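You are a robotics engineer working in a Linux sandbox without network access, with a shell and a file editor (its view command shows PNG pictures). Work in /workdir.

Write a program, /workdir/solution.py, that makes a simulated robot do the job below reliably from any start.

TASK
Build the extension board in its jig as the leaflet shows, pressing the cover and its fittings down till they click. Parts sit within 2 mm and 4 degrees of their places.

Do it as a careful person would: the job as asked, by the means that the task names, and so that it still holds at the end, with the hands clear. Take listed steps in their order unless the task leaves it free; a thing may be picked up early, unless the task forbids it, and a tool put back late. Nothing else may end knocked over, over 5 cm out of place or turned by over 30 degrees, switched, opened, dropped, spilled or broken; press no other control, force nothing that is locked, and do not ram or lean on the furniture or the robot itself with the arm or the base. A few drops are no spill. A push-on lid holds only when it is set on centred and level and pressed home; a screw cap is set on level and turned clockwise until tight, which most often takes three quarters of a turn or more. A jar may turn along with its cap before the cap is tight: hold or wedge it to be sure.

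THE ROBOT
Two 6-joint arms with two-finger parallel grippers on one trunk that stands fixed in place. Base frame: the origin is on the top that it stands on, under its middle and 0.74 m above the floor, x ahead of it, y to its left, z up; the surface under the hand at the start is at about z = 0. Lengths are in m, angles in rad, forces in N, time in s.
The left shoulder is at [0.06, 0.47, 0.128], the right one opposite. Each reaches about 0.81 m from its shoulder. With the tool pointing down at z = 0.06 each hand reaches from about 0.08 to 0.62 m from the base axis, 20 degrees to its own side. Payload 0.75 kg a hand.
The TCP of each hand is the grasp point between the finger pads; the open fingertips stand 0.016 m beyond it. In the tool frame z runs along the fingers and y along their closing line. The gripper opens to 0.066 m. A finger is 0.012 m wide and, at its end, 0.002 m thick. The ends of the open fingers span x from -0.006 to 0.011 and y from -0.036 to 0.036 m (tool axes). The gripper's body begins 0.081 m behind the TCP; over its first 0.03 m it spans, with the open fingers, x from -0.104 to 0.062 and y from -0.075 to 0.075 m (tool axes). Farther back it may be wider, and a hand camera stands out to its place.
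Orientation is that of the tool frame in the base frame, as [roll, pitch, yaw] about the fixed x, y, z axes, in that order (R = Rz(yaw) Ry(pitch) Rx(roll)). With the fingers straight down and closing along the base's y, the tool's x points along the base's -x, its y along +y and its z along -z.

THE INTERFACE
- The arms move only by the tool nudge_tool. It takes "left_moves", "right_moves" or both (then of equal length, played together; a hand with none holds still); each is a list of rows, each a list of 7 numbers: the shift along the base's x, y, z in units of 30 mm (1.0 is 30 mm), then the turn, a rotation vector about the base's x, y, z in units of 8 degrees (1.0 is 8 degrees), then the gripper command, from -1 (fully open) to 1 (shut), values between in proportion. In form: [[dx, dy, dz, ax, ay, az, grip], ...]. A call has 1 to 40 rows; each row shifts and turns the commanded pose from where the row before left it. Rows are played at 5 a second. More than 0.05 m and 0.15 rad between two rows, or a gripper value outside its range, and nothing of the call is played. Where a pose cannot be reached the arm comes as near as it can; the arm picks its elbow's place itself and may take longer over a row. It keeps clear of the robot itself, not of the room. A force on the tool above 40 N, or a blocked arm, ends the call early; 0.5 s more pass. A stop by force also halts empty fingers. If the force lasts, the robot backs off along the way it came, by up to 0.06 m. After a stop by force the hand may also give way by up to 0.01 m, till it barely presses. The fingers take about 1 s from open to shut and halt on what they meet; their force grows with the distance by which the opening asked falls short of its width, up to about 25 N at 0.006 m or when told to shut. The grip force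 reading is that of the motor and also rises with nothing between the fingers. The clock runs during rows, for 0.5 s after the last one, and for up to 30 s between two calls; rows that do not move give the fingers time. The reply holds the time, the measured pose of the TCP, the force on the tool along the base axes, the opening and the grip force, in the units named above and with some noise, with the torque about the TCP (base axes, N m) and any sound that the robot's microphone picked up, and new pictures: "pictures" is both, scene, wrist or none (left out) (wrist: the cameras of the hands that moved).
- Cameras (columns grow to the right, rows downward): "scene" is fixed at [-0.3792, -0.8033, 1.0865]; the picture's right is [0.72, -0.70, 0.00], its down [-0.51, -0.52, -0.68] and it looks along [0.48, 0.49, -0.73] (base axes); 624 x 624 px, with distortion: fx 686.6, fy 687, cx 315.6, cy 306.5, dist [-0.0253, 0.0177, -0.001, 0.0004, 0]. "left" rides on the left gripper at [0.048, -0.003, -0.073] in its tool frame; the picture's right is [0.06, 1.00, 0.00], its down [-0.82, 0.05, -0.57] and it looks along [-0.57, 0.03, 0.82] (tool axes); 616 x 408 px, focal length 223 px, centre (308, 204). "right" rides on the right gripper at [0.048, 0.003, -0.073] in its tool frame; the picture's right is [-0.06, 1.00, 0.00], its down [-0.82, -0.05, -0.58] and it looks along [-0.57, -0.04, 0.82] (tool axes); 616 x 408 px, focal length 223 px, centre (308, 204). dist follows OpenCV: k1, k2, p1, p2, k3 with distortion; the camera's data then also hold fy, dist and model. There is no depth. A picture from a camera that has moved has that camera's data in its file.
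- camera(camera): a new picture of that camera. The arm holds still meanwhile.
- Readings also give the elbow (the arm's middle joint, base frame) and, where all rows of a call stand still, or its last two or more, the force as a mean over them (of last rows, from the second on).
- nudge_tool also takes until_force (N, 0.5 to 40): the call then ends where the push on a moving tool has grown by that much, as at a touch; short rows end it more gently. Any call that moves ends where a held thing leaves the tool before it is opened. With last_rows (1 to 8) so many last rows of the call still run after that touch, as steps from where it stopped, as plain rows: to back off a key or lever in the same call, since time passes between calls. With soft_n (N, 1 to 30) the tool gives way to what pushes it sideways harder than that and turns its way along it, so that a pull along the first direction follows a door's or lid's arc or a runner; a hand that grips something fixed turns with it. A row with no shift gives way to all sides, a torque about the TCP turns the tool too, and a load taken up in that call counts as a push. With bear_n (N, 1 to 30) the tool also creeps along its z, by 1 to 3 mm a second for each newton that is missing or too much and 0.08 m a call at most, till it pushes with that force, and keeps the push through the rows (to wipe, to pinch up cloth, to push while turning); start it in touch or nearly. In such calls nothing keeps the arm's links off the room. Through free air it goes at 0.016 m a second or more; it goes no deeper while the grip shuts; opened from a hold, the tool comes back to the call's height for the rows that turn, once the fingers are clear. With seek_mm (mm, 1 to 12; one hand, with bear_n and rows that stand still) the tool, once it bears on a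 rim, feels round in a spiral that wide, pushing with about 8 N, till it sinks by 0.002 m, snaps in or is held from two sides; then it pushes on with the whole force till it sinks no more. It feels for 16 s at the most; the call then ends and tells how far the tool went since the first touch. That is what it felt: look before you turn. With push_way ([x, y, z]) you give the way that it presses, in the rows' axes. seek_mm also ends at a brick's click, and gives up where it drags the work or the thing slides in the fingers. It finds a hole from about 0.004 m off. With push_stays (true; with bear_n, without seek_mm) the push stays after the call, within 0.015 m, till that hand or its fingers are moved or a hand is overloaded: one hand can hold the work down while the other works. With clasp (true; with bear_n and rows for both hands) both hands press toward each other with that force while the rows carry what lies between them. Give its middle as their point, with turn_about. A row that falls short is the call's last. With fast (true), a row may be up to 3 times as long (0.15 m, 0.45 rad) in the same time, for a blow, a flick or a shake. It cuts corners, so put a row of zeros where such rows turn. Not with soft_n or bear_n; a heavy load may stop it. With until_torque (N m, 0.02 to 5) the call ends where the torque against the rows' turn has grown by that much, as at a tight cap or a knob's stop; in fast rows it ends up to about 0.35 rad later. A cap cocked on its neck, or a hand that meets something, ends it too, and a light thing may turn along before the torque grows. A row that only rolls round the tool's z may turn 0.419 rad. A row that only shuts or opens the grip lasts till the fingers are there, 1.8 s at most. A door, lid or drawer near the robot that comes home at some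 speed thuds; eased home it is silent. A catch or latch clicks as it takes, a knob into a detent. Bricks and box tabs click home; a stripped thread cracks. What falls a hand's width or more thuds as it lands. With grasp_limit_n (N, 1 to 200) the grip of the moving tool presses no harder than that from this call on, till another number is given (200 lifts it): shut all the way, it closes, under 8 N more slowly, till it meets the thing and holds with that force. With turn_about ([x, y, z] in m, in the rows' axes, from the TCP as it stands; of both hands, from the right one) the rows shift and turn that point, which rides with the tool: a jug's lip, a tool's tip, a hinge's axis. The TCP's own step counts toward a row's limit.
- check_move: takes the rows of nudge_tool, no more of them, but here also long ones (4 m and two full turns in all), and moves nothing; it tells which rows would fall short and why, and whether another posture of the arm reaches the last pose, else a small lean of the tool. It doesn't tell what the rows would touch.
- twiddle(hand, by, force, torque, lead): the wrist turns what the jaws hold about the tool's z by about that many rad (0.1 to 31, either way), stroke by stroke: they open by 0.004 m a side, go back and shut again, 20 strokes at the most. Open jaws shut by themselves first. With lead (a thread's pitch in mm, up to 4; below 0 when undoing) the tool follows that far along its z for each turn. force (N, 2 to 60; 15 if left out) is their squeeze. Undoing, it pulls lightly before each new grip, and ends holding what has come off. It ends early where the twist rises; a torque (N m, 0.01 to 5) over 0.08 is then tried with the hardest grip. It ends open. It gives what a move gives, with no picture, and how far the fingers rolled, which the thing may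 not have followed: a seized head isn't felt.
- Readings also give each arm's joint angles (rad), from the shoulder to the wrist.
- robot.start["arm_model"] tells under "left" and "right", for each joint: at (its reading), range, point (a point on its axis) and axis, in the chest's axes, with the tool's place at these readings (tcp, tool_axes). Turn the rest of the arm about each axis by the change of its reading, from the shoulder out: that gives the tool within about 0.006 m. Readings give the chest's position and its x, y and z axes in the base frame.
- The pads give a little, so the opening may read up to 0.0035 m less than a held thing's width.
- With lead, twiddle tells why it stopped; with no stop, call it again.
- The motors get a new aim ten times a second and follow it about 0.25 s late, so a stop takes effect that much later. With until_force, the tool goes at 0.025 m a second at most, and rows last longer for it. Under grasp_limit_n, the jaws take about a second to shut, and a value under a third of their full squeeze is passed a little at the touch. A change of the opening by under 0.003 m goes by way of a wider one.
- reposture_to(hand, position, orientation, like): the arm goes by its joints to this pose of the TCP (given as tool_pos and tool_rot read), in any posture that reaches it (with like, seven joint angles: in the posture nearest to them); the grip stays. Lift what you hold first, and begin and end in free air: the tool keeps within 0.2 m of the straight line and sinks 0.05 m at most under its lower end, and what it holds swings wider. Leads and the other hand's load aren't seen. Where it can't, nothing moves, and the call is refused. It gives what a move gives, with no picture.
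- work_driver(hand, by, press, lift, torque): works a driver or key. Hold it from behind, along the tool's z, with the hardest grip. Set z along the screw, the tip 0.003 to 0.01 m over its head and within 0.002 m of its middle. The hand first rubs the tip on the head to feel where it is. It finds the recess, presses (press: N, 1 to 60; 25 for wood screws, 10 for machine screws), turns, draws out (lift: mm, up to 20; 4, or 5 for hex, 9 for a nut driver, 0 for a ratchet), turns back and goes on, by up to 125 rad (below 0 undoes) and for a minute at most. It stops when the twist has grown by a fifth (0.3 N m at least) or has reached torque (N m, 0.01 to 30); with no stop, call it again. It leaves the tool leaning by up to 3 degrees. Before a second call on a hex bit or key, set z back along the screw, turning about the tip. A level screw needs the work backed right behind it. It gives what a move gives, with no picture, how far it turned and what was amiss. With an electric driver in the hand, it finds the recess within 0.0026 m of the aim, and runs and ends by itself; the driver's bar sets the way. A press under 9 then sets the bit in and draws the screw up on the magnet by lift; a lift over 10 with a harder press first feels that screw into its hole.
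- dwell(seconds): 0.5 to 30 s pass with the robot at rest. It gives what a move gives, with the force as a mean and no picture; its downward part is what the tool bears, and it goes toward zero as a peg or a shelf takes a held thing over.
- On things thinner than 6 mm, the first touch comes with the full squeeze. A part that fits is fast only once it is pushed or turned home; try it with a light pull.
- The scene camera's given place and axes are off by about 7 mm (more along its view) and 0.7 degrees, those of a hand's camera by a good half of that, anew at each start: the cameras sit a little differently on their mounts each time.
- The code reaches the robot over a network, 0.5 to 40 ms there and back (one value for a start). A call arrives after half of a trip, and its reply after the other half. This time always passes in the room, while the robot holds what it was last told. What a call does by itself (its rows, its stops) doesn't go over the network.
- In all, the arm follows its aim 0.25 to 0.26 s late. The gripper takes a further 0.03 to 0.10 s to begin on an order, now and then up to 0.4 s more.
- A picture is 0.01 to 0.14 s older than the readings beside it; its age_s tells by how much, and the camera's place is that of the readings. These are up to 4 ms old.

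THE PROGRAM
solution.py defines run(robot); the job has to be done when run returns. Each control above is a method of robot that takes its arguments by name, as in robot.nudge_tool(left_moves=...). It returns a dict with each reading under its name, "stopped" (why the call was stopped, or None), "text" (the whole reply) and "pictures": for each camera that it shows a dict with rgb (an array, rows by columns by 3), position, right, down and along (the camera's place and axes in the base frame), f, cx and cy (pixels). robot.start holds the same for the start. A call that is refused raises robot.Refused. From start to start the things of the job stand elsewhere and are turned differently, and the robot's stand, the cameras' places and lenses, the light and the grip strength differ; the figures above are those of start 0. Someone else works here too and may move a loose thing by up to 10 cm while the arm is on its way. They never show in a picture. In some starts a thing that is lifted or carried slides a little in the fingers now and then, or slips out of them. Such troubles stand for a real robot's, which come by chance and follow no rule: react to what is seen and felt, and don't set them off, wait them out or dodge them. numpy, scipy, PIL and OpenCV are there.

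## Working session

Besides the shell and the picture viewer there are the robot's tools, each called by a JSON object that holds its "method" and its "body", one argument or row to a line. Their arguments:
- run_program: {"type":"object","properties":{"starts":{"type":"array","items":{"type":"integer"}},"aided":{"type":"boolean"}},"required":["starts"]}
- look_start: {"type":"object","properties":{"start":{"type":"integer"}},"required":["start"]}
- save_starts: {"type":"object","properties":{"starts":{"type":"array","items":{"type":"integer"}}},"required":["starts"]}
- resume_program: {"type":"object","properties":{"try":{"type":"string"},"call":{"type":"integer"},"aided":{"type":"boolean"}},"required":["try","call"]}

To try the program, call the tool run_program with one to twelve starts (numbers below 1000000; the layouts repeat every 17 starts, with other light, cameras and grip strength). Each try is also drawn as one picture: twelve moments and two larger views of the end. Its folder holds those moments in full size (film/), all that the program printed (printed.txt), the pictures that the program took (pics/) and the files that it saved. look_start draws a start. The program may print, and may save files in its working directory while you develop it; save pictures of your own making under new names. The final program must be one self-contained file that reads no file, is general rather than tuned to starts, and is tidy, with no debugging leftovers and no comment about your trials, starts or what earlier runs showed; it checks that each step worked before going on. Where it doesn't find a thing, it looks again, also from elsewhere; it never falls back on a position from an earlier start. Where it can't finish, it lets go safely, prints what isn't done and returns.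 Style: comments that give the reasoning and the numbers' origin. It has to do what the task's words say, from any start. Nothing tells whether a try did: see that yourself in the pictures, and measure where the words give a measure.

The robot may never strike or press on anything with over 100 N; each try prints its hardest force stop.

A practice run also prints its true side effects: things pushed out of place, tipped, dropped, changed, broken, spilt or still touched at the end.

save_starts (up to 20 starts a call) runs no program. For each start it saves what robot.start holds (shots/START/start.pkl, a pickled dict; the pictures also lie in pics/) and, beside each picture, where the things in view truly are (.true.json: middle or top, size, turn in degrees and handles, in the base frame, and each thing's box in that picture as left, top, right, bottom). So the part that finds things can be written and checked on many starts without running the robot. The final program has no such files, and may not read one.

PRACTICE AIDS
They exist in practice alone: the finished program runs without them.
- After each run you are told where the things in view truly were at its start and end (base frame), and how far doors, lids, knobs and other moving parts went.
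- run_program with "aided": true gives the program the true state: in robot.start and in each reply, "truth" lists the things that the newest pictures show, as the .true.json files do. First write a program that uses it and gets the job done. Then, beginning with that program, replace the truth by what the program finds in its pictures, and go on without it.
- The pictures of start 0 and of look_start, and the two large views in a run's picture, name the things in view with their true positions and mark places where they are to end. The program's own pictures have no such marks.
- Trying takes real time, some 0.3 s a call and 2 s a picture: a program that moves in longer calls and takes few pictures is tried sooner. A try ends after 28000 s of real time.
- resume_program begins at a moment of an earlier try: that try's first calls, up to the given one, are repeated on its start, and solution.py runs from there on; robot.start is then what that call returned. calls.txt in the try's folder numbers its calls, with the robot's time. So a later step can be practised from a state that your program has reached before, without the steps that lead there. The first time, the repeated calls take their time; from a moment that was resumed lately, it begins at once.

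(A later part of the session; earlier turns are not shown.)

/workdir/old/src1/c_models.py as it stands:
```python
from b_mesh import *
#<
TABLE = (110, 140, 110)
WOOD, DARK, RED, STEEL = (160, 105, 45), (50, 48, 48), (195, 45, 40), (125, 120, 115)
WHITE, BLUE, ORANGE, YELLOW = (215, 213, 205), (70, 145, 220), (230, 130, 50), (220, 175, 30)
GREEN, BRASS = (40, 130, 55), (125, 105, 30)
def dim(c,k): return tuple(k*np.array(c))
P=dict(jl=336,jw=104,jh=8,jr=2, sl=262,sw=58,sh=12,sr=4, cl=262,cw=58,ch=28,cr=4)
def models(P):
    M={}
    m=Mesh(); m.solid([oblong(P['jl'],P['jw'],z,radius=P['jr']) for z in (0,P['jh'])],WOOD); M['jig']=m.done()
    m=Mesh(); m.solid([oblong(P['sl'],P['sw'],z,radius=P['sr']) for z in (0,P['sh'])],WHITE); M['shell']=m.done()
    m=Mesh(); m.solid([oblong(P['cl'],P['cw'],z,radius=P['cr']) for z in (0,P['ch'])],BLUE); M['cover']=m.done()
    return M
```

```bash
cd /workdir; cat src/d_vision.py src/e_kinematics.py
```

```text
from c_models import *
#<
# ---------------------------------------------------------------------------------------------
# Fitting meshes to a picture. Across every visible edge of a mesh, the colour profile that the
# meshes predict is slid over the picture's; the pose that explains most matches is then sought.
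# ---------------------------------------------------------------------------------------------

STEP = 0.5   # px between the points of a profile
HALF = 7     # points on each side of an edge that a predicted profile has


SHADE=[0.5]
def slopes(profiles):
    """Colour slopes along profiles. Shadows change only brightness, so its slope counts less."""
    slope = np.diff(profiles, axis=1)
    hue = ndimage.gaussian_filter1d(profiles[:, 1:] + profiles[:, :-1], 2 / STEP, 1, mode="nearest") + 4
    hue /= np.linalg.norm(hue, axis=2, keepdims=True)
    brightening = (slope * hue).sum(2, keepdims=True)
    return slope - brightening * hue + SHADE[0] * brightening / np.sqrt(3)


class View:
    """One picture of a hand camera. `camera` is its best known pose in the base frame."""

    def __init__(self, picture, camera):
        self.rgb = np.asarray(picture["rgb"], np.float32)[..., :3]
        self.f = picture["f"]
        self.centre = np.array([picture["cx"], picture["cy"]]) - 0.5  # pixel middles are whole
        self.size = np.array(self.rgb.shape[1::-1])
        self.camera = camera
        self.hidden = np.zeros(self.rgb.shape[:2], bool)

    def project(self, points):
        return points[..., :2] / np.maximum(points[..., 2:], 1e-3) * self.f + self.centre

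    def rays(self, uv):
        uv = np.asarray(uv, float)
        return np.concatenate([(uv - self.centre) / self.f, np.ones(uv.shape[:-1] + (1,))], -1)

    def ground(self, uv, z):
        """Where the rays through these pixels meet the level plane at height z."""
        rays = self.rays(uv) @ self.camera[:3, :3].T
        reach = (z - self.camera[2, 3]) / np.minimum(rays[..., 2:], -1e-3)
        return self.camera[:3, 3] + rays * reach

    def shows(self, uv, margin=1):
        inside = ((uv >= margin) & (uv <= self.size - 1 - margin)).all(-1)
        pixel = np.clip(np.round(uv), 0, self.size - 1).astype(int)
        return inside & ~self.hidden[pixel[..., 1], pixel[..., 0]]

    def sample(self, uv):
        uv = uv.astype(np.float32)
        return cv2.remap(np.asarray(self.rgb, np.float32), uv[..., 0], uv[..., 1], cv2.INTER_CUBIC,
                         borderMode=cv2.BORDER_REPLICATE)

    def cast(self, scene, uv):
        """Colour, depth and index of what `scene` (mesh, pose in camera) shows at these pixels."""
        order = np.argsort(uv[:, 0])
        u, v = uv[order].T
        rays = self.rays(uv[order])
        colour = np.tile(np.array(TABLE, float), (len(u), 1))
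        depth, owner = np.full(len(u), np.inf), np.full(len(u), -1)
        for index, (mesh, T) in enumerate(scene):
            corners = carry(T, mesh.corners)
            normals = mesh.normals @ T[:3, :3].T
            offsets = (normals * carry(T, mesh.anchors)).sum(1)
            pixels = self.project(corners)
            low = np.minimum.reduceat(pixels, mesh.starts)
            high = np.maximum.reduceat(pixels, mesh.starts)
            first, last = np.searchsorted(u, low[:, 0]), np.searchsorted(u, high[:, 0])
            wanted = ((offsets < 0) & (last > first) & (high[:, 1] > v.min()) & (low[:, 1] < v.max())
                      & (np.maximum.reduceat(corners[:, 2], mesh.starts) > 1))
            if not wanted.any():
                continue
            walls = np.cross(corners, carry(T, mesh.successors))
            # The light comes from above: upright faces show about half as bright as level ones.
            shade = 0.5 + 0.5 * np.clip(normals @ self.camera[2, :3], -0.3, 1)
            for f in np.flatnonzero(wanted):
                rows = v[first[f]:last[f]]
                hit = first[f] + np.flatnonzero((rows >= low[f, 1]) & (rows <= high[f, 1]))
                for k, span in enumerate(mesh.spans[f]):
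                    if len(hit):
                        hit = hit[((rays[hit] @ walls[span].T).max(1) <= 0) == (k == 0)]
                if len(hit):
                    along = offsets[f] / (rays[hit] @ normals[f])
                    nearer = along < depth[hit]
                    hit = hit[nearer]
                    depth[hit], owner[hit] = along[nearer], index
                    colour[hit] = mesh.colours[f] * shade[f]
        back = np.argsort(order)
        return colour[back], depth[back], owner[back]

    def edge_points(self, mesh, T, spacing):
        """Points on the outline and creases of a mesh, with the edge's normal in the picture."""
        eye = inv(T)[:3, 3]
        facing = ((eye - mesh.anchors) * mesh.normals).sum(1) > 0
        seen = facing[mesh.sides].sum(1)
        edges = mesh.edges[(seen == 1) | ((seen == 2) & mesh.sharp)]
        a, b = mesh.corners[edges], mesh.successors[edges]
        # Steps of at most 0.5 mm are thinned to the wanted spacing, which is in pixels.
        counts = np.ceil(np.linalg.norm(b - a, axis=1) / 0.5).astype(int)
        which = np.repeat(np.arange(len(edges)), counts)
        share = (np.arange(len(which)) - (np.cumsum(counts) - counts)[which] + 0.5) / counts[which]
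        points = a[which] + (b - a)[which] * share[:, None]
        in_camera = carry(T, points)
        uv = self.project(in_camera)
        tangent = self.project(carry(T, points + ((b - a) / counts[:, None])[which])) - uv
        length = np.linalg.norm(tangent, axis=1) * ((in_camera[:, 2] > 15) & self.shows(uv, 3))
        keep = np.flatnonzero(np.diff(np.floor(np.cumsum(length) / spacing), prepend=0))
        normal = tangent[keep, ::-1] * [-1, 1] / length[keep, None]
        return points[keep], uv[keep], normal, edges[which[keep]], share[keep]


class Edges:
    """The visible edge points of one body, each with its match score at every offset."""

    def __init__(self, view, body, T, others, reach, spacing, most=450):
        self.view = view
        scene = [(mesh, T @ place) for mesh, place in body] + others
        found = [view.edge_points(mesh, T @ place, spacing) for mesh, place in body]
        X = np.vstack([carry(place, f[0]) for (_, place), f in zip(body, found)])
        uv, normal, self.edge, self.share = (np.concatenate([f[k] for f in found]) for k in (1, 2, 3, 4))
        self.piece = np.repeat(np.arange(len(body)), [len(f[0]) for f in found])
        keep = np.arange(len(X))
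        if len(X):
            beside = uv[:, None] + normal[:, None] * np.array([-0.1, 0.1])[:, None]
            colour, depth, _ = view.cast(scene, beside.reshape(-1, 2))
            keep = np.flatnonzero((depth.reshape(-1, 2).max(1) > carry(T, X)[:, 2] - 0.3)
                                  & (np.abs(colour[::2] - colour[1::2]).max(1) > 14)
                                  & view.shows(uv + 2.5 * normal) & view.shows(uv - 2.5 * normal))
        if len(keep) > most:
            keep = keep[np.linspace(0, len(keep) - 1, most).astype(int)]
        self.X, self.uv, self.normal = X[keep], uv[keep], normal[keep]
        self.edge, self.share, self.piece = self.edge[keep], self.share[keep], self.piece[keep]
        self.count = len(keep)
        if self.count:
            self._match(scene, int(reach / STEP))

    def _match(self, scene, reach):
        view, uv, normal = self.view, self.uv[:, None], self.normal[:, None]

        def line(half):
            return uv + normal * ((np.arange(-half, half) + 0.5) * STEP)[:, None]

        predicted = view.cast(scene, line(HALF).reshape(-1, 2))[0].reshape(self.count, -1, 3)
        window = np.hanning(2 * HALF + 1)[1:-1, None] ** 0.5
        predicted = slopes(ndimage.gaussian_filter1d(predicted, 1.0 / STEP, 1, mode="nearest"))
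        predicted *= window
        self.brighter = np.sign(predicted[:, HALF - 1].sum(1))
        expected = np.linalg.norm(predicted, axis=(1, 2)) + 1e-6
        points, tangent = line(HALF + reach), normal[..., ::-1] * [-1, 1]
        actual = slopes(sum(view.sample(points + k * tangent) for k in (-0.8, 0, 0.8)) / 3)
        actual *= view.shows(points)[:, 1:, None]
        slides = np.lib.stride_tricks.sliding_window_view(actual, 2 * HALF - 1, axis=1)
        match = np.einsum("nsct,ntc->ns", slides, predicted * window / expected[:, None, None])
        energy = np.einsum("nsct,nsct,t->ns", slides, slides, window[:, 0] ** 2)
        # Correlation, damped where the picture's edge is far weaker than predicted or than noise.
        floor = (0.15 * expected[:, None]) ** 2 + 2.0 ** 2
        self.score = np.maximum(match / np.sqrt(energy + floor), 0) ** 2
        left, mid, right = match[:, :-2], match[:, 1:-1], match[:, 2:]
        peak = (mid > left) & (mid >= right)
        shift = 0.5 * (left - right) / np.minimum(left - 2 * mid + right, -1e-6)
        self.reach = reach
        self.peak_at = (np.arange(1 - reach, reach) + np.where(peak, shift, 0)) * STEP
        self.peak_score = np.where(peak, self.score[:, 1:-1], 0)

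    def offsets(self, T):
        """How far the points have moved across their edges at pose T, and its derivative."""
        points = carry(T, self.X)
        moved = ((self.view.project(points) - self.uv) * self.normal).sum(1)
        pull = np.c_[self.normal, -(self.normal * points[:, :2]).sum(1) / points[:, 2]]
        pull = (pull * self.view.f / points[:, 2:]) @ T[:3, :3]
        return moved, np.c_[pull, np.cross(self.X, pull)]

    def nearest(self, moved, width):
        """For each point the best peak within about `width` px: its distance and its weight."""
        miss = self.peak_at - moved[:, None]
        weight = self.peak_score ** 2 * np.exp(-0.5 * (miss / width) ** 2)
        best = weight.argmax(1), np.arange(self.count)
        return miss[best[::-1]], weight[best[::-1]]


class Fit:
    """A body's pose in the camera, what the picture says about it, and how well it matches."""

    def __init__(self, T):
        self.T, self.quality, self.count = T, 0.0, 0
        self.information, self.gradient = np.zeros((6, 6)), np.zeros(6)


def settle(edges, T, expected, stiffness, widths):
    """Robust Gauss-Newton steps from T, held to the expected pose by its uncertainty."""
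    fit = Fit(T)
    for width in widths:
        moved, J = edges.offsets(fit.T)
        miss, weight = edges.nearest(moved, width)
        # Neighbouring points share their errors, so many of them count as only a few dozen.
        weight = weight / 0.25 ** 2 / (1 + weight.sum() / 40)
        fit.information, gradient = J.T @ (J * weight[:, None]), J.T @ (weight * miss)
        step = np.linalg.solve(fit.information + stiffness,
                               gradient - stiffness @ to_twist(inv(expected) @ fit.T))
        fit.T, fit.gradient = fit.T @ from_twist(step), gradient - fit.information @ step
    fit.quality = np.sqrt(edges.nearest(edges.offsets(fit.T)[0], 0.6)[1]).mean()
    fit.count, fit.edges = edges.count, edges
    off = to_twist(inv(expected) @ fit.T)
    fit.surprise = off @ stiffness @ off
    return fit


def fit_body(view, body, expected, doubt, others=(), spacing=2.5, rounds=2):
    """Fits `body` (meshes with their places) near the `expected` pose in the camera's frame.

    `doubt` is the covariance of that pose as a twist in the body's frame, and `others` are meshes
    with poses in the camera's frame that hide the body or show behind it.
    """
    others, stiffness, fit = list(others), np.linalg.inv(doubt), Fit(expected)
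    root = np.linalg.cholesky(doubt)
    middle = np.mean([carry(place, (m.low + m.high) / 2) for m, place in body], 0)
    blur = np.sqrt(np.linalg.eigvalsh(doubt[:3, :3])[-1]) * view.f / np.linalg.norm(carry(expected, middle))
    edges = Edges(view, body, expected, others, np.clip(3 * blur + 3, 5, 30), spacing, 250)
    if edges.count < 8:
        return fit
    # Many poses are tried on the score curves at once, in ever smaller clouds round the best.
    J = edges.offsets(expected)[1] @ root
    random, best = np.random.default_rng(0), np.zeros((1, 6))
    scale = max(np.sqrt((J ** 2).sum(1).mean()), 0.5)
    for size in (1.3, 0.5, 0.2, 0.08):
        if size < 1 and size * scale < 0.4:
            break
        tried = np.vstack([best, best[np.arange(900) % len(best)] + size * random.normal(size=(900, 6))])
        slack = int(np.clip(0.5 * size * scale / STEP, 1, 7))
        curves = ndimage.gaussian_filter1d(ndimage.maximum_filter1d(edges.score, slack, 1), slack / 2, 1)
        at = np.round(tried @ J.T / STEP).astype(int) + edges.reach
        curves = np.pad(curves, ((0, 0), (1, 1)))
        merit = curves[np.arange(edges.count), np.clip(at + 1, 0, 2 * edges.reach + 2)].mean(1)
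        best = tried[np.argsort(0.003 * (tried ** 2).sum(1) - merit)[:12]]
    fit = max((settle(edges, expected @ from_twist(root @ guess), expected, stiffness, (2, 1.5, 1, 0.7))
               for guess in best[:3]), key=lambda f: f.quality - 0.003 * f.surprise)
    for _ in range(rounds):
        edges = Edges(view, body, fit.T, others, 4, spacing)
        if edges.count < 8:
            return Fit(expected)
        fit = settle(edges, fit.T, expected, stiffness, (1.5, 1, 0.7, 0.5, 0.5))
    return fit
from d_vision import *
#<
# ---------------------------------------------------------------------------------------------
# Kinematics, with the lengths and ranges of robot.start["arm_model"]. Joint angles count from the
# upright arm, about the axes below, so that both arms share one model.
# ---------------------------------------------------------------------------------------------

X, Y, Z = np.eye(3)
UPPER_ARM, FOREARM, HAND = np.array([59.5, 0, 300]), 300, 199.7
CHAIN = ((Z, 0 * Z), (Y, UPPER_ARM), (Y, FOREARM * Z), (Z, 0 * Z), (Y, 0 * Z), (Z, HAND * Z))
# The true ranges less a margin for the sag. The wrist is kept bent, clear of its singular posture.
LOWEST = np.array([-2.9, -1.7, 0.4, -1.5, 0.15, -2.98])
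HIGHEST = np.array([2.9, 1.15, 3.03, 1.5, 2.14, 2.98])
DOWN = np.diag([-1.0, 1, -1])  # fingers straight down, closing along y


def forward(shoulder, q, screws=None):
    """The tool's pose. A list given as `screws` receives each joint's twist in the base frame."""
    place, turn = shoulder, np.eye(3)
    for (axis, link), angle in zip(CHAIN, q):
        if screws is not None:
            screws.append(np.r_[np.cross(place, turn @ axis), turn @ axis])
        turn = turn @ rot(axis * angle)
        place = place + turn @ link
    return pose(place, turn)


def inverse(shoulder, T):
    """The joint angles for a tool pose, elbow up. Out of reach, the elbow comes out straight."""
    x, y, height = T[:3, 3] - HAND * T[:3, 2] - shoulder
    upper, offset = np.linalg.norm(UPPER_ARM), np.arctan2(UPPER_ARM[0], UPPER_ARM[2])
    cosine = (x * x + y * y + height ** 2 - upper ** 2 - FOREARM ** 2) / (2 * upper * FOREARM)
    bend, waist = np.arccos(np.clip(cosine, -1, 1)), np.arctan2(y, x)
    lean = (np.arctan2(np.hypot(x, y), height)
            - np.arctan2(FOREARM * np.sin(bend), upper + FOREARM * np.cos(bend)))
    M = rot(-Y * (lean + bend)) @ rot(-Z * waist) @ T[:3, :3]
    return np.array([waist, lean - offset, bend + offset, np.arctan2(M[1, 2], M[0, 2]),
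                     np.arccos(np.clip(M[2, 2], -1, 1)), np.arctan2(M[2, 1], -M[2, 0])])
```

```bash
cd /workdir; cat src/f_arm.py src/g_calibration.py
```

```text
from e_kinematics import *
#<
# ---------------------------------------------------------------------------------------------
# One arm. Its joints are springs with friction, so each is aimed beyond its goal by its sag and by
# the play that friction leaves; what error remains is learnt from the readings as a bias.
# ---------------------------------------------------------------------------------------------

PLAY = np.array([4.0, 9, 7, 1.2, 1.2, 5]) / 1000       # rad by which a joint trails its aim
STIFFNESS = np.array([43, 265, 227, 78, 37, 10]) * 1e3  # N mm per rad
WIDEST = 66                                             # mm between the open fingers


class Setback(Exception):
    """A step did not go as planned; the job recovers and tries that step again."""


def sag(q):
    """How far the weight of upper arm, forearm and hand turns the joints from their aim."""
    upper, fore, hand = np.sin(np.cumsum(q[[1, 2, 4]]) + [0.2, 0, 0])
    return np.array([0, 16 * upper + 9.5 * fore + 5 * hand, 10 * fore + 3 * hand, 0, 5 * hand, 0]) / 1000


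def finger_body(gap):
    return [(mesh, pose(Y * side * gap / 2)) for side, mesh in FINGERS.items()]


def carriage_corners(gap, side):
    """The bracket that joins a finger to the gripper's rail, in the tool's frame."""
    outline = ((17, -38), (25.5, -47), (29, -56), (22, -66), (-24, -66), (-19, -38))
    return np.array([[x, side * (gap / 2 + y), z] for x, z in outline for y in (4.5, 32)])


class Arm:
    def __init__(self, robot, hand):
        self.robot, self.hand = robot, hand
        self.side = 1 if hand == "left" else -1
        self.shoulder = np.array([60.0, 470 * self.side, 128])
        self.offsets, self.slack, self.bias = np.zeros((3, 6))  # offsets: true angles less read ones
        self.opening, self.held = WIDEST, None
        self.read(robot.start)
        self.aim = self.q - sag(self.q)
        picture = robot.start["pictures"][hand]
        axes = Rotation.from_matrix(np.transpose([picture[name] for name in ("right", "down", "along")]))
        self.mount = inv(self.tool) @ pose(1000 * np.array(picture["position"]), axes.as_matrix())

    def read(self, reply):
        turn = Rotation.from_euler("xyz", reply[self.hand + "_tool_rot"]).as_matrix()
        # The joint angles are read in coarse steps; the tool's pose gives them more finely.
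        self.q = inverse(self.shoulder, pose(1000 * np.array(reply[self.hand + "_tool_pos"]), turn))
        self.gap = 1000 * reply[self.hand + "_finger_gap"]
        self.reply = reply

    def tool_at(self, q, screws=None):
        return forward(self.shoulder, q + self.offsets, screws)

    @property
    def tool(self):
        return self.tool_at(self.q)

    def joints(self, T):
        """The readings at which the tool truly has this pose, with the wrist's roll wrapped."""
        return wrap(inverse(self.shoulder, T) - self.offsets)

    def spare(self, T):
        """The least angle by which a joint could still turn at this pose; negative out of reach."""
        q = self.joints(T)
        return min((q - LOWEST).min(), (HIGHEST - q).min())

    def within_reach(self, T, reach=592):
        """The pose, drawn level toward the shoulder if the wrist would be farther than `reach`."""
        wrist = T[:3, 3] - HAND * T[:3, 2] - self.shoulder
        share = np.sqrt(max(reach ** 2 - wrist[2] ** 2, 1)) / np.hypot(*wrist[:2])
        return pose(wrist * [1, 1, 0] * min(share - 1, 0)) @ T

    def play(self, aims, rest=0, picture=False):
        """Plays one row for each aim and `rest` still ones. Returns what the microphone heard."""
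        rows, before = [], forward(self.shoulder, self.aim)
        grip = float(np.clip(1 - 2 * self.opening / WIDEST, -1, 1))
        for aim in list(aims) + [aims[-1] if len(aims) else self.aim] * rest:
            self.aim, after = aim, forward(self.shoulder, aim)
            turn = rotvec(after[:3, :3] @ before[:3, :3].T)
            rows.append(np.r_[(after - before)[:3, 3] / 30, turn / (8 * DEG), grip].tolist())
            before = after
        heard = ""
        for first in range(0, len(rows), 40):
            shown = "wrist" if picture and first + 40 >= len(rows) else "none"
            self.read(self.robot.nudge_tool(**{self.hand + "_moves": rows[first:first + 40]}, pictures=shown))
            heard += " " + (self.reply.get("heard") or "")
            if self.reply["stopped"]:
                # After a stop the robot aims at where it stands.
                self.aim, self.slack, self.bias = self.q - sag(self.q), np.zeros(6), np.zeros(6)
                raise Setback(f"the {self.hand} arm was stopped: {self.reply['stopped']}")
        return heard

    def aims_for(self, path):
        aims, before = [], self.q
        for q in path:
            self.slack = np.where(np.abs(q - before) > 0.001, np.sign(q - before) * PLAY, self.slack)
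            aims.append(q - sag(q) + self.slack + self.bias)
            before = q
        return aims

    def follow(self, path, picture=False):
        """Moves through free air along joint angles, a row for each."""
        self.play(self.aims_for(path), 1 + picture, picture)
        self.bias = self.bias + 0.6 * (path[-1] - self.q)

    def line(self, goal, step):
        """Joint angles along the straight way to a pose, `step` mm or 4 degrees apart."""
        start = self.tool
        shift, turn = (goal - start)[:3, 3], rotvec(goal[:3, :3] @ start[:3, :3].T)
        count = int(max(np.linalg.norm(shift) / step, np.linalg.norm(turn) / (4 * DEG))) + 1
        path = [self.joints(pose(start[:3, 3] + share * shift, rot(share * turn) @ start[:3, :3]))
                for share in np.arange(1, count + 1) / count]
        return np.unwrap([self.q] + path, axis=0)[1:]

    def move(self, goal, step=10, picture=False):
        self.follow(self.line(goal, step), picture)

    def home_in(self, goal, tolerance, point=FINGERTIP):
        """Corrects till `point` of the tool is within `tolerance` mm of where it should be."""
        for _ in range(8):
            miss = carry(goal, point) - carry(self.tool, point)
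            turn = rotvec(goal[:3, :3] @ self.tool[:3, :3].T)
            if (np.hypot(*miss[:2]) < tolerance and abs(miss[2]) < tolerance + 0.3
                    and np.linalg.norm(turn) < tolerance * 0.8 * DEG):
                return
            self.move(goal)

    def pushed(self, aim, force):
        """An aim changed so that the joints' springs add a force straight down at the fingertips."""
        screws = []
        tip = carry(self.tool_at(self.q, screws), FINGERTIP)
        return aim + np.array(screws) @ np.r_[-Z, np.cross(tip, -Z)] * force / STIFFNESS

    def grip(self, opening, picture=False):
        """The fingers take a second for their whole way and may start late; a row lasts 0.2 s."""
        rows = 2 + int(5 * abs(opening - self.opening) / WIDEST)
        self.opening = opening
        self.play([], rows, picture)

    def view(self, fingers=False):
        """The picture of the last call, less what the gripper hides (but for `fingers`, its blades)."""
        view = View(self.reply["pictures"][self.hand], self.tool @ self.mount)
        view.arm, view.q = self, self.q
        mask = np.zeros(view.hidden.shape, np.uint8)
        hulls = [carriage_corners(self.gap, side) for side in FINGERS]
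        if not fingers:
            hulls += [carry(place, mesh.corners) for mesh, place in finger_body(self.gap)]
        for corners in hulls:
            uv = np.clip(view.project(carry(inv(self.mount), corners)), -3000, 3000)
            cv2.fillConvexPoly(mask, cv2.convexHull(uv.round().astype(np.int32)), 1)
        view.hidden = cv2.dilate(mask, np.ones((5, 5), np.uint8)) > 0
        return view
from f_arm import *
#<
# ---------------------------------------------------------------------------------------------
# Calibration. The hands lie degrees from where they are read, as if each joint had an offset. The
# offsets, the cameras' mounts and the jig's place are solved for together, from every sighting of
# the fingers, of the jig and of large things that lie level on the table.
# ---------------------------------------------------------------------------------------------

OFFSET_DOUBT = np.array([25, 12, 12, 60, 15, 35]) / 1000  # rad; adds up to the stated 2 to 6 degrees
MOUNT_DOUBT = np.r_[2.5, 2.5, 4.5, np.full(3, 0.3 * DEG)]  # the stated error of a hand camera
JITTER = spread(0.35, 0.15)                                # of a camera; what offsets cannot explain


class Calibration:
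    def __init__(self, arms):
        self.arms, self.mounts, self.sightings = arms, [arm.mount for arm in arms], []
        self.prior = np.r_[np.tile(np.r_[OFFSET_DOUBT, MOUNT_DOUBT], 2), 1e3, 1e3, 10] ** -2.0
        self.state, self.covariance = np.zeros(27), np.diag(1 / self.prior)

    @property
    def jig(self):
        x, y, yaw = self.state[24:]
        return flat(x, y, 0, yaw)

    def sensitivity(self, arm, q, seen, landmark):
        """The pose of a body `seen` by a camera, and the slope of its misfit with the state."""
        screws, J, first = [], np.zeros((6, 27)), 12 * self.arms.index(arm)
        J[:, first + 6:first + 12] = adjoint(inv(seen))
        if landmark == "fingers":
            return arm.mount @ seen, J
        T = arm.tool_at(q, screws) @ arm.mount @ seen
        J[:, first:first + 6] = adjoint(inv(T)) @ np.transpose(screws)
        if landmark == "jig":
            J[:2, 24:26], J[5, 26] = -self.jig[:2, :2].T, -1
        return T, J

    def doubt(self, view, seen, landmark=None):
        """How unsure the calibration leaves a body's pose in the camera, as a twist of the body."""
        J, A = self.sensitivity(view.arm, view.q, seen, landmark)[1], adjoint(inv(seen))
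        return J @ self.covariance @ J.T + A @ JITTER @ A.T

    def add(self, view, fit, landmark):
        """Takes in a fit of the "fingers", of the "jig", or of a thing on the "table"."""
        # The fit leans on its expected pose; that is taken out again, so that nothing counts twice.
        noise = np.linalg.inv(fit.information + np.linalg.inv(spread(30, 20)))
        A = adjoint(inv(fit.T))
        seen = fit.T @ from_twist(noise @ fit.gradient)
        noise += A @ JITTER @ A.T
        if landmark == "table":
            noise += spread((1e3, 1e3, 0.3), (0.2, 0.2, 1e3))
        self.sightings.append((view.arm, view.q, seen, landmark, np.linalg.inv(noise)))
        for fresh in (True, False):
            self.improve(fresh)
        view.camera = view.arm.tool_at(view.q) @ view.arm.mount

    def improve(self, fresh):
        """A Gauss-Newton step. Outliers count less; a `fresh` sighting is given its chance first."""
        normal, pull = np.diag(self.prior), self.prior * self.state * (np.arange(27) < 24)
        for sighting in self.sightings:
            arm, q, seen, landmark, weight = sighting
            T, J = self.sensitivity(arm, q, seen, landmark)
            nominal = {"fingers": np.eye(4), "jig": self.jig, "table": flat(*T[:2, 3], 0, yaw_of(T))}
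            miss = to_twist(inv(nominal[landmark]) @ T)
            if not (fresh and sighting is self.sightings[-1]):
                weight = weight / (1 + miss @ weight @ miss / 12)
            normal, pull = normal + J.T @ weight @ J, pull + J.T @ weight @ miss
        self.covariance = np.linalg.inv(normal)
        self.state -= self.covariance @ pull
        for arm, mount, values in zip(self.arms, self.mounts, self.state[:24].reshape(2, 12)):
            arm.offsets, arm.mount = values[:6].copy(), mount @ from_twist(values[6:])
```

```bash
cd /workdir; cat src/h_room.py j3.py
```

```text
from g_calibration import *
#<
# ---------------------------------------------------------------------------------------------
# The room as boxes, the hand as points, and the choice of grasps and ways that keep them apart.
# ---------------------------------------------------------------------------------------------

NEAR = 20       # mm beyond which an obstacle is of no concern
CRUISE = 40     # least height of a travelling hand: over any loose part, wherever it was put


class Thing:
    """One object with its best known pose. `doubt` is the error of that, in mm and degrees."""

    def __init__(self, kind, T, doubt=(4, 3)):
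        self.kind, self.T, self.doubt = kind, T, doubt
        self.seat = None  # its pose in the jig's frame, once it is built in


def box_points(low, high, spacing):
    """Points on the edges and faces of a box."""
    axes = [np.linspace(a, b, int((b - a) / spacing) + 2) for a, b in zip(low, high)]
    points = np.stack(np.meshgrid(*axes), -1).reshape(-1, 3)
    return points[((points == low) | (points == high)).any(1)]


# The gripper's rail, its two camera brackets and the wrist, within the stated outline.
GRIPPER = np.vstack([box_points(low, high, 22) for low, high in (
    ((-28, -76, -111), (28, 76, -66)), ((-104, -26, -125), (64, 26, -72)), ((-45, -45, -230), (45, 45, -125)))])


def hand_points(gap):
    points = [GRIPPER]
    for side, (mesh, place) in zip(FINGERS, finger_body(gap)):
        root, tip = carry(place, mesh.faces[0][0][::-1]), carry(place, mesh.faces[-1][0])
        for share in (0, 0.07, 0.14, 0.22, 0.31, 0.42, 0.55, 0.75, 1):
            ring = tip + share * (root - tip)
            points += [ring, (ring + np.roll(ring, 1, 0)) / 2]
        points.append(carriage_corners(gap, side))
    return np.vstack(points)


def load_points(kind):
    return box_points(kind.mesh.low, kind.mesh.high, 14)


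class Room:
    def __init__(self):
        self.things = []

    def obstacles(self, skip=()):
        """Boxes, some with rounded upright edges: (pose of the middle, half size, rounding)."""
        boxes = [(flat(0, 0, 55), (0, 0, 55), 58), (flat(-50, 0, 300), (50, 0, 300), 32)]  # the mast
        for y in (470, -470):  # each arm's base plate and column
            boxes += [(flat(40, y, 0), (0, 0, 24), 108), (flat(60, y, 0), (0, 0, 180), 72)]
        for thing in self.things:
            if thing.kind is LEAFLET:  # its leaning face and its prop, 8 mm thicker than they are
                face = thing.T @ pose(turn=rot(-X * LEAFLET_LEAN))
                boxes += [(face @ pose((0, 5, 153)), (218, 13, 161), 0),
                          (thing.T @ pose((0, 140, 0)), (218, 61, 150), 0)]
            elif thing not in skip:
                boxes += [(thing.T @ pose((low + high) / 2), (high - low) / 2, 0)
                          for low, high in thing.kind.mesh.blocks]
        return Obstacles(boxes)


class Obstacles:
    def __init__(self, boxes):
        poses, self.halves, self.roundings = (np.array(column, float) for column in zip(*boxes))
        self.turns, self.middles = poses[:, :3, :3], poses[:, :3, 3]
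        self.extents = np.einsum("bij,bj->bi", np.abs(self.turns), self.halves) + NEAR + self.roundings[:, None]

    def gaps(self, points):
        """The points' least distance from the table and from each box near them."""
        gaps, low, high = [points[:, 2].min()], points.min(0), points.max(0)
        for b in np.flatnonzero(((self.middles - self.extents < high) & (self.middles + self.extents > low)).all(1)):
            near = points[(np.abs(points - self.middles[b]) < self.extents[b]).all(1)]
            if len(near):
                out = np.abs((near - self.middles[b]) @ self.turns[b]) - self.halves[b]
                side = (np.hypot(*np.maximum(out[:, :2], 0).T) + np.minimum(out[:, :2].max(1), 0)
                        - self.roundings[b])
                out = np.c_[side, out[:, 2]]
                gaps.append((np.hypot(*np.maximum(out, 0).T) + np.minimum(out.max(1), 0)).min())
        return np.array(gaps)

    def crowding(self, points):
        """A cost that is slight for gaps over 4 mm and grows steeply as they close."""
        return np.exp(np.minimum((2 - self.gaps(points)) / 1.2, 12)).sum()


def raised(T, height):
    return pose(Z * height) @ T


def joint_path(arm, corners):
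    """Joint angles through these postures, in rows of at most 25 mm and 0.11 rad."""
    path = []
    for a, b in zip(corners, corners[1:]):
        poses = [arm.tool_at(a + share * (b - a)) for share in np.linspace(0, 1, 5)]
        steps = np.array([to_twist(inv(p) @ q) for p, q in zip(poses, poses[1:])])
        count = int(4 * max(np.linalg.norm(steps[:, :3], axis=1).max() / 25,
                            np.linalg.norm(steps[:, 3:], axis=1).max() / 0.11)) + 1
        path += [a + (b - a) * k / count for k in range(1, count + 1)]
    return path


def plan_way(arm, goal, obstacles, points):
    """The shortest of many ways to a pose that keeps `points` of the tool 15 mm off everything."""
    start, end, random = arm.tool, arm.joints(goal), np.random.default_rng(0)

    def clearance(path):
        cloud = np.vstack([carry(arm.tool_at(q), points) for q in path])
        return min(obstacles.gaps(cloud).min(), cloud[:, 2].min() - CRUISE + 15)

    wanted = min(15, clearance([arm.q, end]) - 2)
    ways = [[arm.q, end]]
    for rise in np.arange(0, 200, 12):
        level = min(start[2, 3], goal[2, 3]) + rise
        up, down = (arm.joints(arm.within_reach(raised(T, max(level - T[2, 3], 0)))) for T in (start, goal))
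        up[5] = arm.q[5] + wrap(up[5] - arm.q[5])
        ways.append([arm.q, up, down, end])
        for _ in range(12):
            # Detours, with the wrist's roll done early, late or at a spot where a long part has room.
            waist = (up[0] + down[0]) / 2 + random.uniform(-1, 1) * (abs(up[0] - down[0]) / 2 + 0.3)
            place = arm.shoulder * [1, 1, 0] + rot(Z * waist) @ [random.uniform(190, 520), 0, level]
            via = arm.joints(arm.within_reach(pose(place, DOWN)))
            rolls = [np.r_[via[:5], up[5] + share * (down[5] - up[5])]
                     for share in np.sort(np.clip(random.uniform(-0.7, 1.7, 2), 0, 1))]
            ways.append([arm.q, up, *rolls, down, end])

    def length(corners):
        return np.linalg.norm(np.diff([arm.tool_at(q)[:3, 3] for q in corners], axis=0) * [1, 1, 2], axis=1).sum()

    best = (-np.inf, None)
    for corners in sorted(ways, key=length):
        path = joint_path(arm, corners)
        room = clearance(path)
        if room >= wanted:
            return path
        best = max(best, (room, path), key=lambda entry: entry[0])
    if best[0] < min(wanted, 3):
        raise Setback(f"the {arm.hand} arm has no clear way")
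    return best[1]


class Grasp:
    """One way to hold a part: `tool` is the tool's pose in the part's frame."""

    def __init__(self, kind, turn, width, lean, slide):
        self.width, self.cost = width, (lean / (12 * DEG)) ** 2 + (slide / 35) ** 2
        tips = kind.grip_at + X * slide + Z * 5 * abs(np.sin(lean))  # a leaning tip's corner hangs lower
        self.tool = pose(tips, rot(Z * turn) @ rot(Y * lean) @ DOWN) @ pose(-FINGERTIP)


def grasps_of(kind):
    slides = np.array([0, -0.5, 0.5, -1, 1]) * kind.slide if kind.slide else [0]
    return [Grasp(kind, turn + flip, width, lean * DEG, slide) for turn, width in kind.grips
            for flip in (0, np.pi) for lean in range(-36, 37, 6) for slide in slides]


def strain(arm, T):
    """A cost for working near a joint's end, here and 30 mm higher; infinite out of reach."""
    spare = min(arm.spare(T), arm.spare(raised(T, 30)))
    return np.inf if spare < 0.03 else 0.06 / spare


def plan_transfer(arms, thing, targets, obstacles):
    """The best (cost, arm, grasp, opening, target) to bring a thing to one of `targets`."""
    options = []
    for arm, grasp in itertools.product(arms, grasps_of(thing.kind)):
        cost = grasp.cost + strain(arm, thing.T @ grasp.tool)
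        if cost < np.inf:
            options += [(cost + strain(arm, T @ grasp.tool), arm, grasp, T) for T in targets]
    best = (np.inf,)
    for cost, arm, grasp, T in sorted(options, key=lambda option: option[0]):
        if cost >= best[0]:
            break
        cost += obstacles.crowding(carry(raised(T, 2.5 * thing.kind.clicks) @ grasp.tool, hand_points(grasp.width + LET_GO)))
        for extra, penalty in ((12, 0), (7, 0.7)):
            opening = min(grasp.width + extra, WIDEST)
            total = cost + penalty + obstacles.crowding(carry(thing.T @ grasp.tool, hand_points(opening)))
            if total < best[0]:
                best = (total, arm, grasp, opening, T)
    return best


LET_GO = 6
from j1 import *
import j1,os
from lay import shot_truth,KIND
class Job(j1.Job):
    def true(s,arm,t):
        c=[x for x in arm.reply['truth'] if KIND.get(x['name']) is t.kind]
        return min(c,key=lambda x:np.linalg.norm(np.array(x['centre'][:2])*1000-t.T[:2,3])) if c else None
    def inhand(s,view):
        arm=view.arm; t,H=arm.held; s.sync(arm); x=s.true(arm,t)
        if x:
            mid=(t.kind.mesh.low+t.kind.mesh.high)/2; d=carry(inv(arm.tool),np.array(x['centre'])*1000)-carry(H,mid)
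            if np.linalg.norm(d)>2.5 or x['tilt']>2: print('EV slid',t.kind.name,s.phase,d,x['tilt'],wrap(x['yaw']*DEG-yaw_of(t.T))/DEG)
            if np.linalg.norm(d)>2.5 or x['tilt']>3:
                A=adjoint(inv(H)@pose(FINGERTIP)); fit=fit_body(view,t.kind.body,inv(arm.mount)@pose(d)@H,A@spread((1,.5,1),(1,1+x['tilt'],1))@A.T,s.scene(view,[t])); arm.held=(t,arm.mount@fit.T); s.sync(arm)
    def refresh(s,arm):
        for t in s.room.things:
            if t.seat is None and t.kind not in(JIG,):
                x=s.true(arm,t)
                if not x: continue
                T=truth([x])[0][1]; d=np.linalg.norm((T-t.T)[:2,3])
                if t.kind is SOCKET and any(np.linalg.norm((T-o.T)[:2,3])<15 for o in s.room.things if o is not t and o.kind is SOCKET): continue
                if d>8 or x['tilt']>5: print('EV moved',t.kind.name,s.phase,t.T[:3,3],'->',x['centre'],x['yaw'],'tilt',x['tilt'],x['foot_top_z'],'tool',arm.tool[:3,3]); t.T=T; t.tilt=x['tilt']; yield t
    def step(s,kind,place):
        jig=s.room.things[0]
        c=[t for t in s.room.things if t.kind is kind and t.seat is None and getattr(t,'tilt',0)<8]
        turns=[flat(0,0,0,2*np.pi*k/kind.turns) for k in range(kind.turns)]
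        targets=[jig.T@place@k for k in turns]
        plans=[(plan_transfer(s.arms,t,targets,s.room.obstacles([t])),t) for t in c]; plans=[p for p in plans if p[0][0]<40]
        if not plans: print('EV skip',kind.name); return
        (cost,arm,grasp,opening,T),t=max(plans,key=lambda p:p[0][0])
        place=place@turns[[x is T for x in targets].index(True)]
        print('==',kind.name,arm.hand,'cost %.1f'%cost,opening)
        s.phase='pick'; s.kind=kind.name
        if s.active not in(None,arm): s.park(s.active)
        s.active=arm; arm.opening=opening
        above=kind.top-kind.grip_at[2]
        s.travel(arm,raised(t.T@grasp.tool,above+50),True)
        if t in list(s.refresh(arm)): raise Setback('moved')
        s.measure(arm.view(),t,3,2); s.phase='pick2'
        arm.move(arm.within_reach(raised(t.T@grasp.tool,above+8)),picture=True)
        if t in list(s.refresh(arm)): raise Setback('moved')
        T=s.measure(arm.view(),t,1,1); T=flat(*T[:3,3],yaw_of(T))
        arm.home_in(raised(T@grasp.tool,above+3),1)
        arm.move(raised(T@grasp.tool,2),5); arm.home_in(T@grasp.tool,.7)
        s.phase='close'
        arm.grip(0,True); H=inv(arm.tool)@T; H=pose(-Y*carry(H,kind.grip_at)[1])@H
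        if abs(arm.gap+1-grasp.width)>2.5: raise Setback('gap %.1f'%arm.gap)
        arm.held=(t,H); s.inhand(arm.view())
        s.phase='lift'
        arm.move(arm.within_reach(raised(arm.tool,35)),picture=True); s.inhand(arm.view())
        goal=lambda h:raised(jig.T@place,h)@inv(arm.held[1])
        s.phase='hover'
        s.travel(arm,goal(kind.depth+25),True); v=arm.view(); s.inhand(v); s.register(v)
        s.phase='near'
        arm.move(goal(kind.depth+4),picture=True); v=arm.view(); s.inhand(v); s.register(v)
        def err(): return tw(inv(jig.T@place)@arm.tool@arm.held[1])
        s.phase='insert'; stop=2.5*kind.clicks
        for k in range(3):
            arm.home_in(goal(kind.depth+2),.5,arm.held[1][:3,3])
            heard=arm.play(arm.aims_for(arm.line(goal(kind.depth-3),2)),1)+arm.play(arm.aims_for(arm.line(goal(stop),2)),1)
            if err()[2]>stop+1.5: heard+=arm.play([arm.pushed(arm.aim,3)],2)
            print('   in',err(),heard)
            if err()[2]<kind.depth-3: break
            print('EV blocked',kind.name,err())
        s.phase='open'; arm.play([],2,True); s.inhand(arm.view())
        arm.opening=arm.gap; arm.grip(min(grasp.width+LET_GO,WIDEST)); arm.held=None; t.seat=place; t.T=jig.T@place
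        s.phase='leave'
        arm.move(arm.within_reach(raised(arm.tool,above+15)),picture=True); x=s.true(arm,t); print('   left',x and (carry(inv(jig.T@place),np.array(x['centre'])*1000),x['tilt']))
        if kind.clicks:
            s.phase='press'
            top=carry(t.T,[-16*(kind is COVER),0,kind.top]); G=pose(top,arm.tool[:3,:3])@pose(-FINGERTIP)
            arm.grip(0); arm.home_in(raised(G,8),1)
            arm.play(arm.aims_for(arm.line(raised(G,2),2)),1); base=arm.aim; log=[]
            for F in(3,7,11,16,0,7,16,22,0):
                heard=arm.play([arm.pushed(base,F)],2); log.append((F,round(carry(arm.tool,FINGERTIP)[2]-top[2],1).item(),heard.strip()))
                if 'snap' in heard: break
            else: print('EV nosnap',kind.name)
            print('   press',log,arm.play([base],1))
            s.phase='done'; arm.move(arm.within_reach(raised(G,35)),picture=True)
        s.register(arm.view())
    def run(s):
        items=shot_truth(int(os.getcwd().split('start')[-1])%17); items.sort(key=lambda i:i[0] is not JIG); s.phase=s.kind='survey'
        s.robot.note=lambda:(s.kind,s.phase,[(x.kind.name,x.T.copy()) for x in s.room.things],[(a.offsets,a.mount,a.held and a.held[1]) for a in s.arms])
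        s.room.things=[Thing(k,T) for k,T in items]; jig=s.room.things[0]; jig.seat=np.eye(4)
        s.cal.state[24:]=*jig.T[:2,3],yaw_of(jig.T); s.cal.covariance[24:,24:]=np.diag([4,4,.001]); s.active=None
        for arm in s.arms:
            s.fingers(arm)
            for g in(40,14): arm.grip(g,True); s.fingers(arm)
            arm.opening=0; print()
        for arm in s.arms: s.park(arm)
        for arm in s.arms:
            for dy,z,yaw in((200,200,90),(120,130,45)):
                s.travel(arm,pose(jig.T[:3,3]+[0,dy*arm.side,z],rot(-Z*yaw*DEG*arm.side)@DOWN),True); s.register(arm.view())
            for x,y,z,yaw in((380,200,230,0),(200,150,230,-150),(130,230,230,-90),(400,400,230,0),(400,480,230,80),(280,420,230,-170)):
                s.travel(arm,pose((x,y*arm.side,z),rot(Z*yaw*DEG*arm.side)@DOWN),True); list(s.refresh(arm))
                for k,T in truth(arm.reply['truth']):
                    if k is not JIG and not any(t.kind is k and np.linalg.norm((t.T-T)[:2,3])<20 for t in s.room.things): s.room.things.append(Thing(k,T))
            s.park(arm)
        for kind,place in STEPS:
            for attempt in range(4):
                try: s.step(kind,place); break
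                except Setback as e:
                    arm=s.active; print('EV setback',kind.name,s.phase,e,'tool',arm.tool[:3,3],'gap',arm.gap,arm.reply.get('heard'))
                    if arm.held: s.sync(arm)
                    arm.held=None; s.phase='recover'; arm.grip(min(arm.gap+20,66)); arm.move(arm.within_reach(raised(arm.tool,70)),picture=True); list(s.refresh(arm))
        s.park(s.active)
def run(robot):
    robot=Logged(robot)
    try: Job(robot).run()
    finally: robot.save(); print('.'*1500)
```

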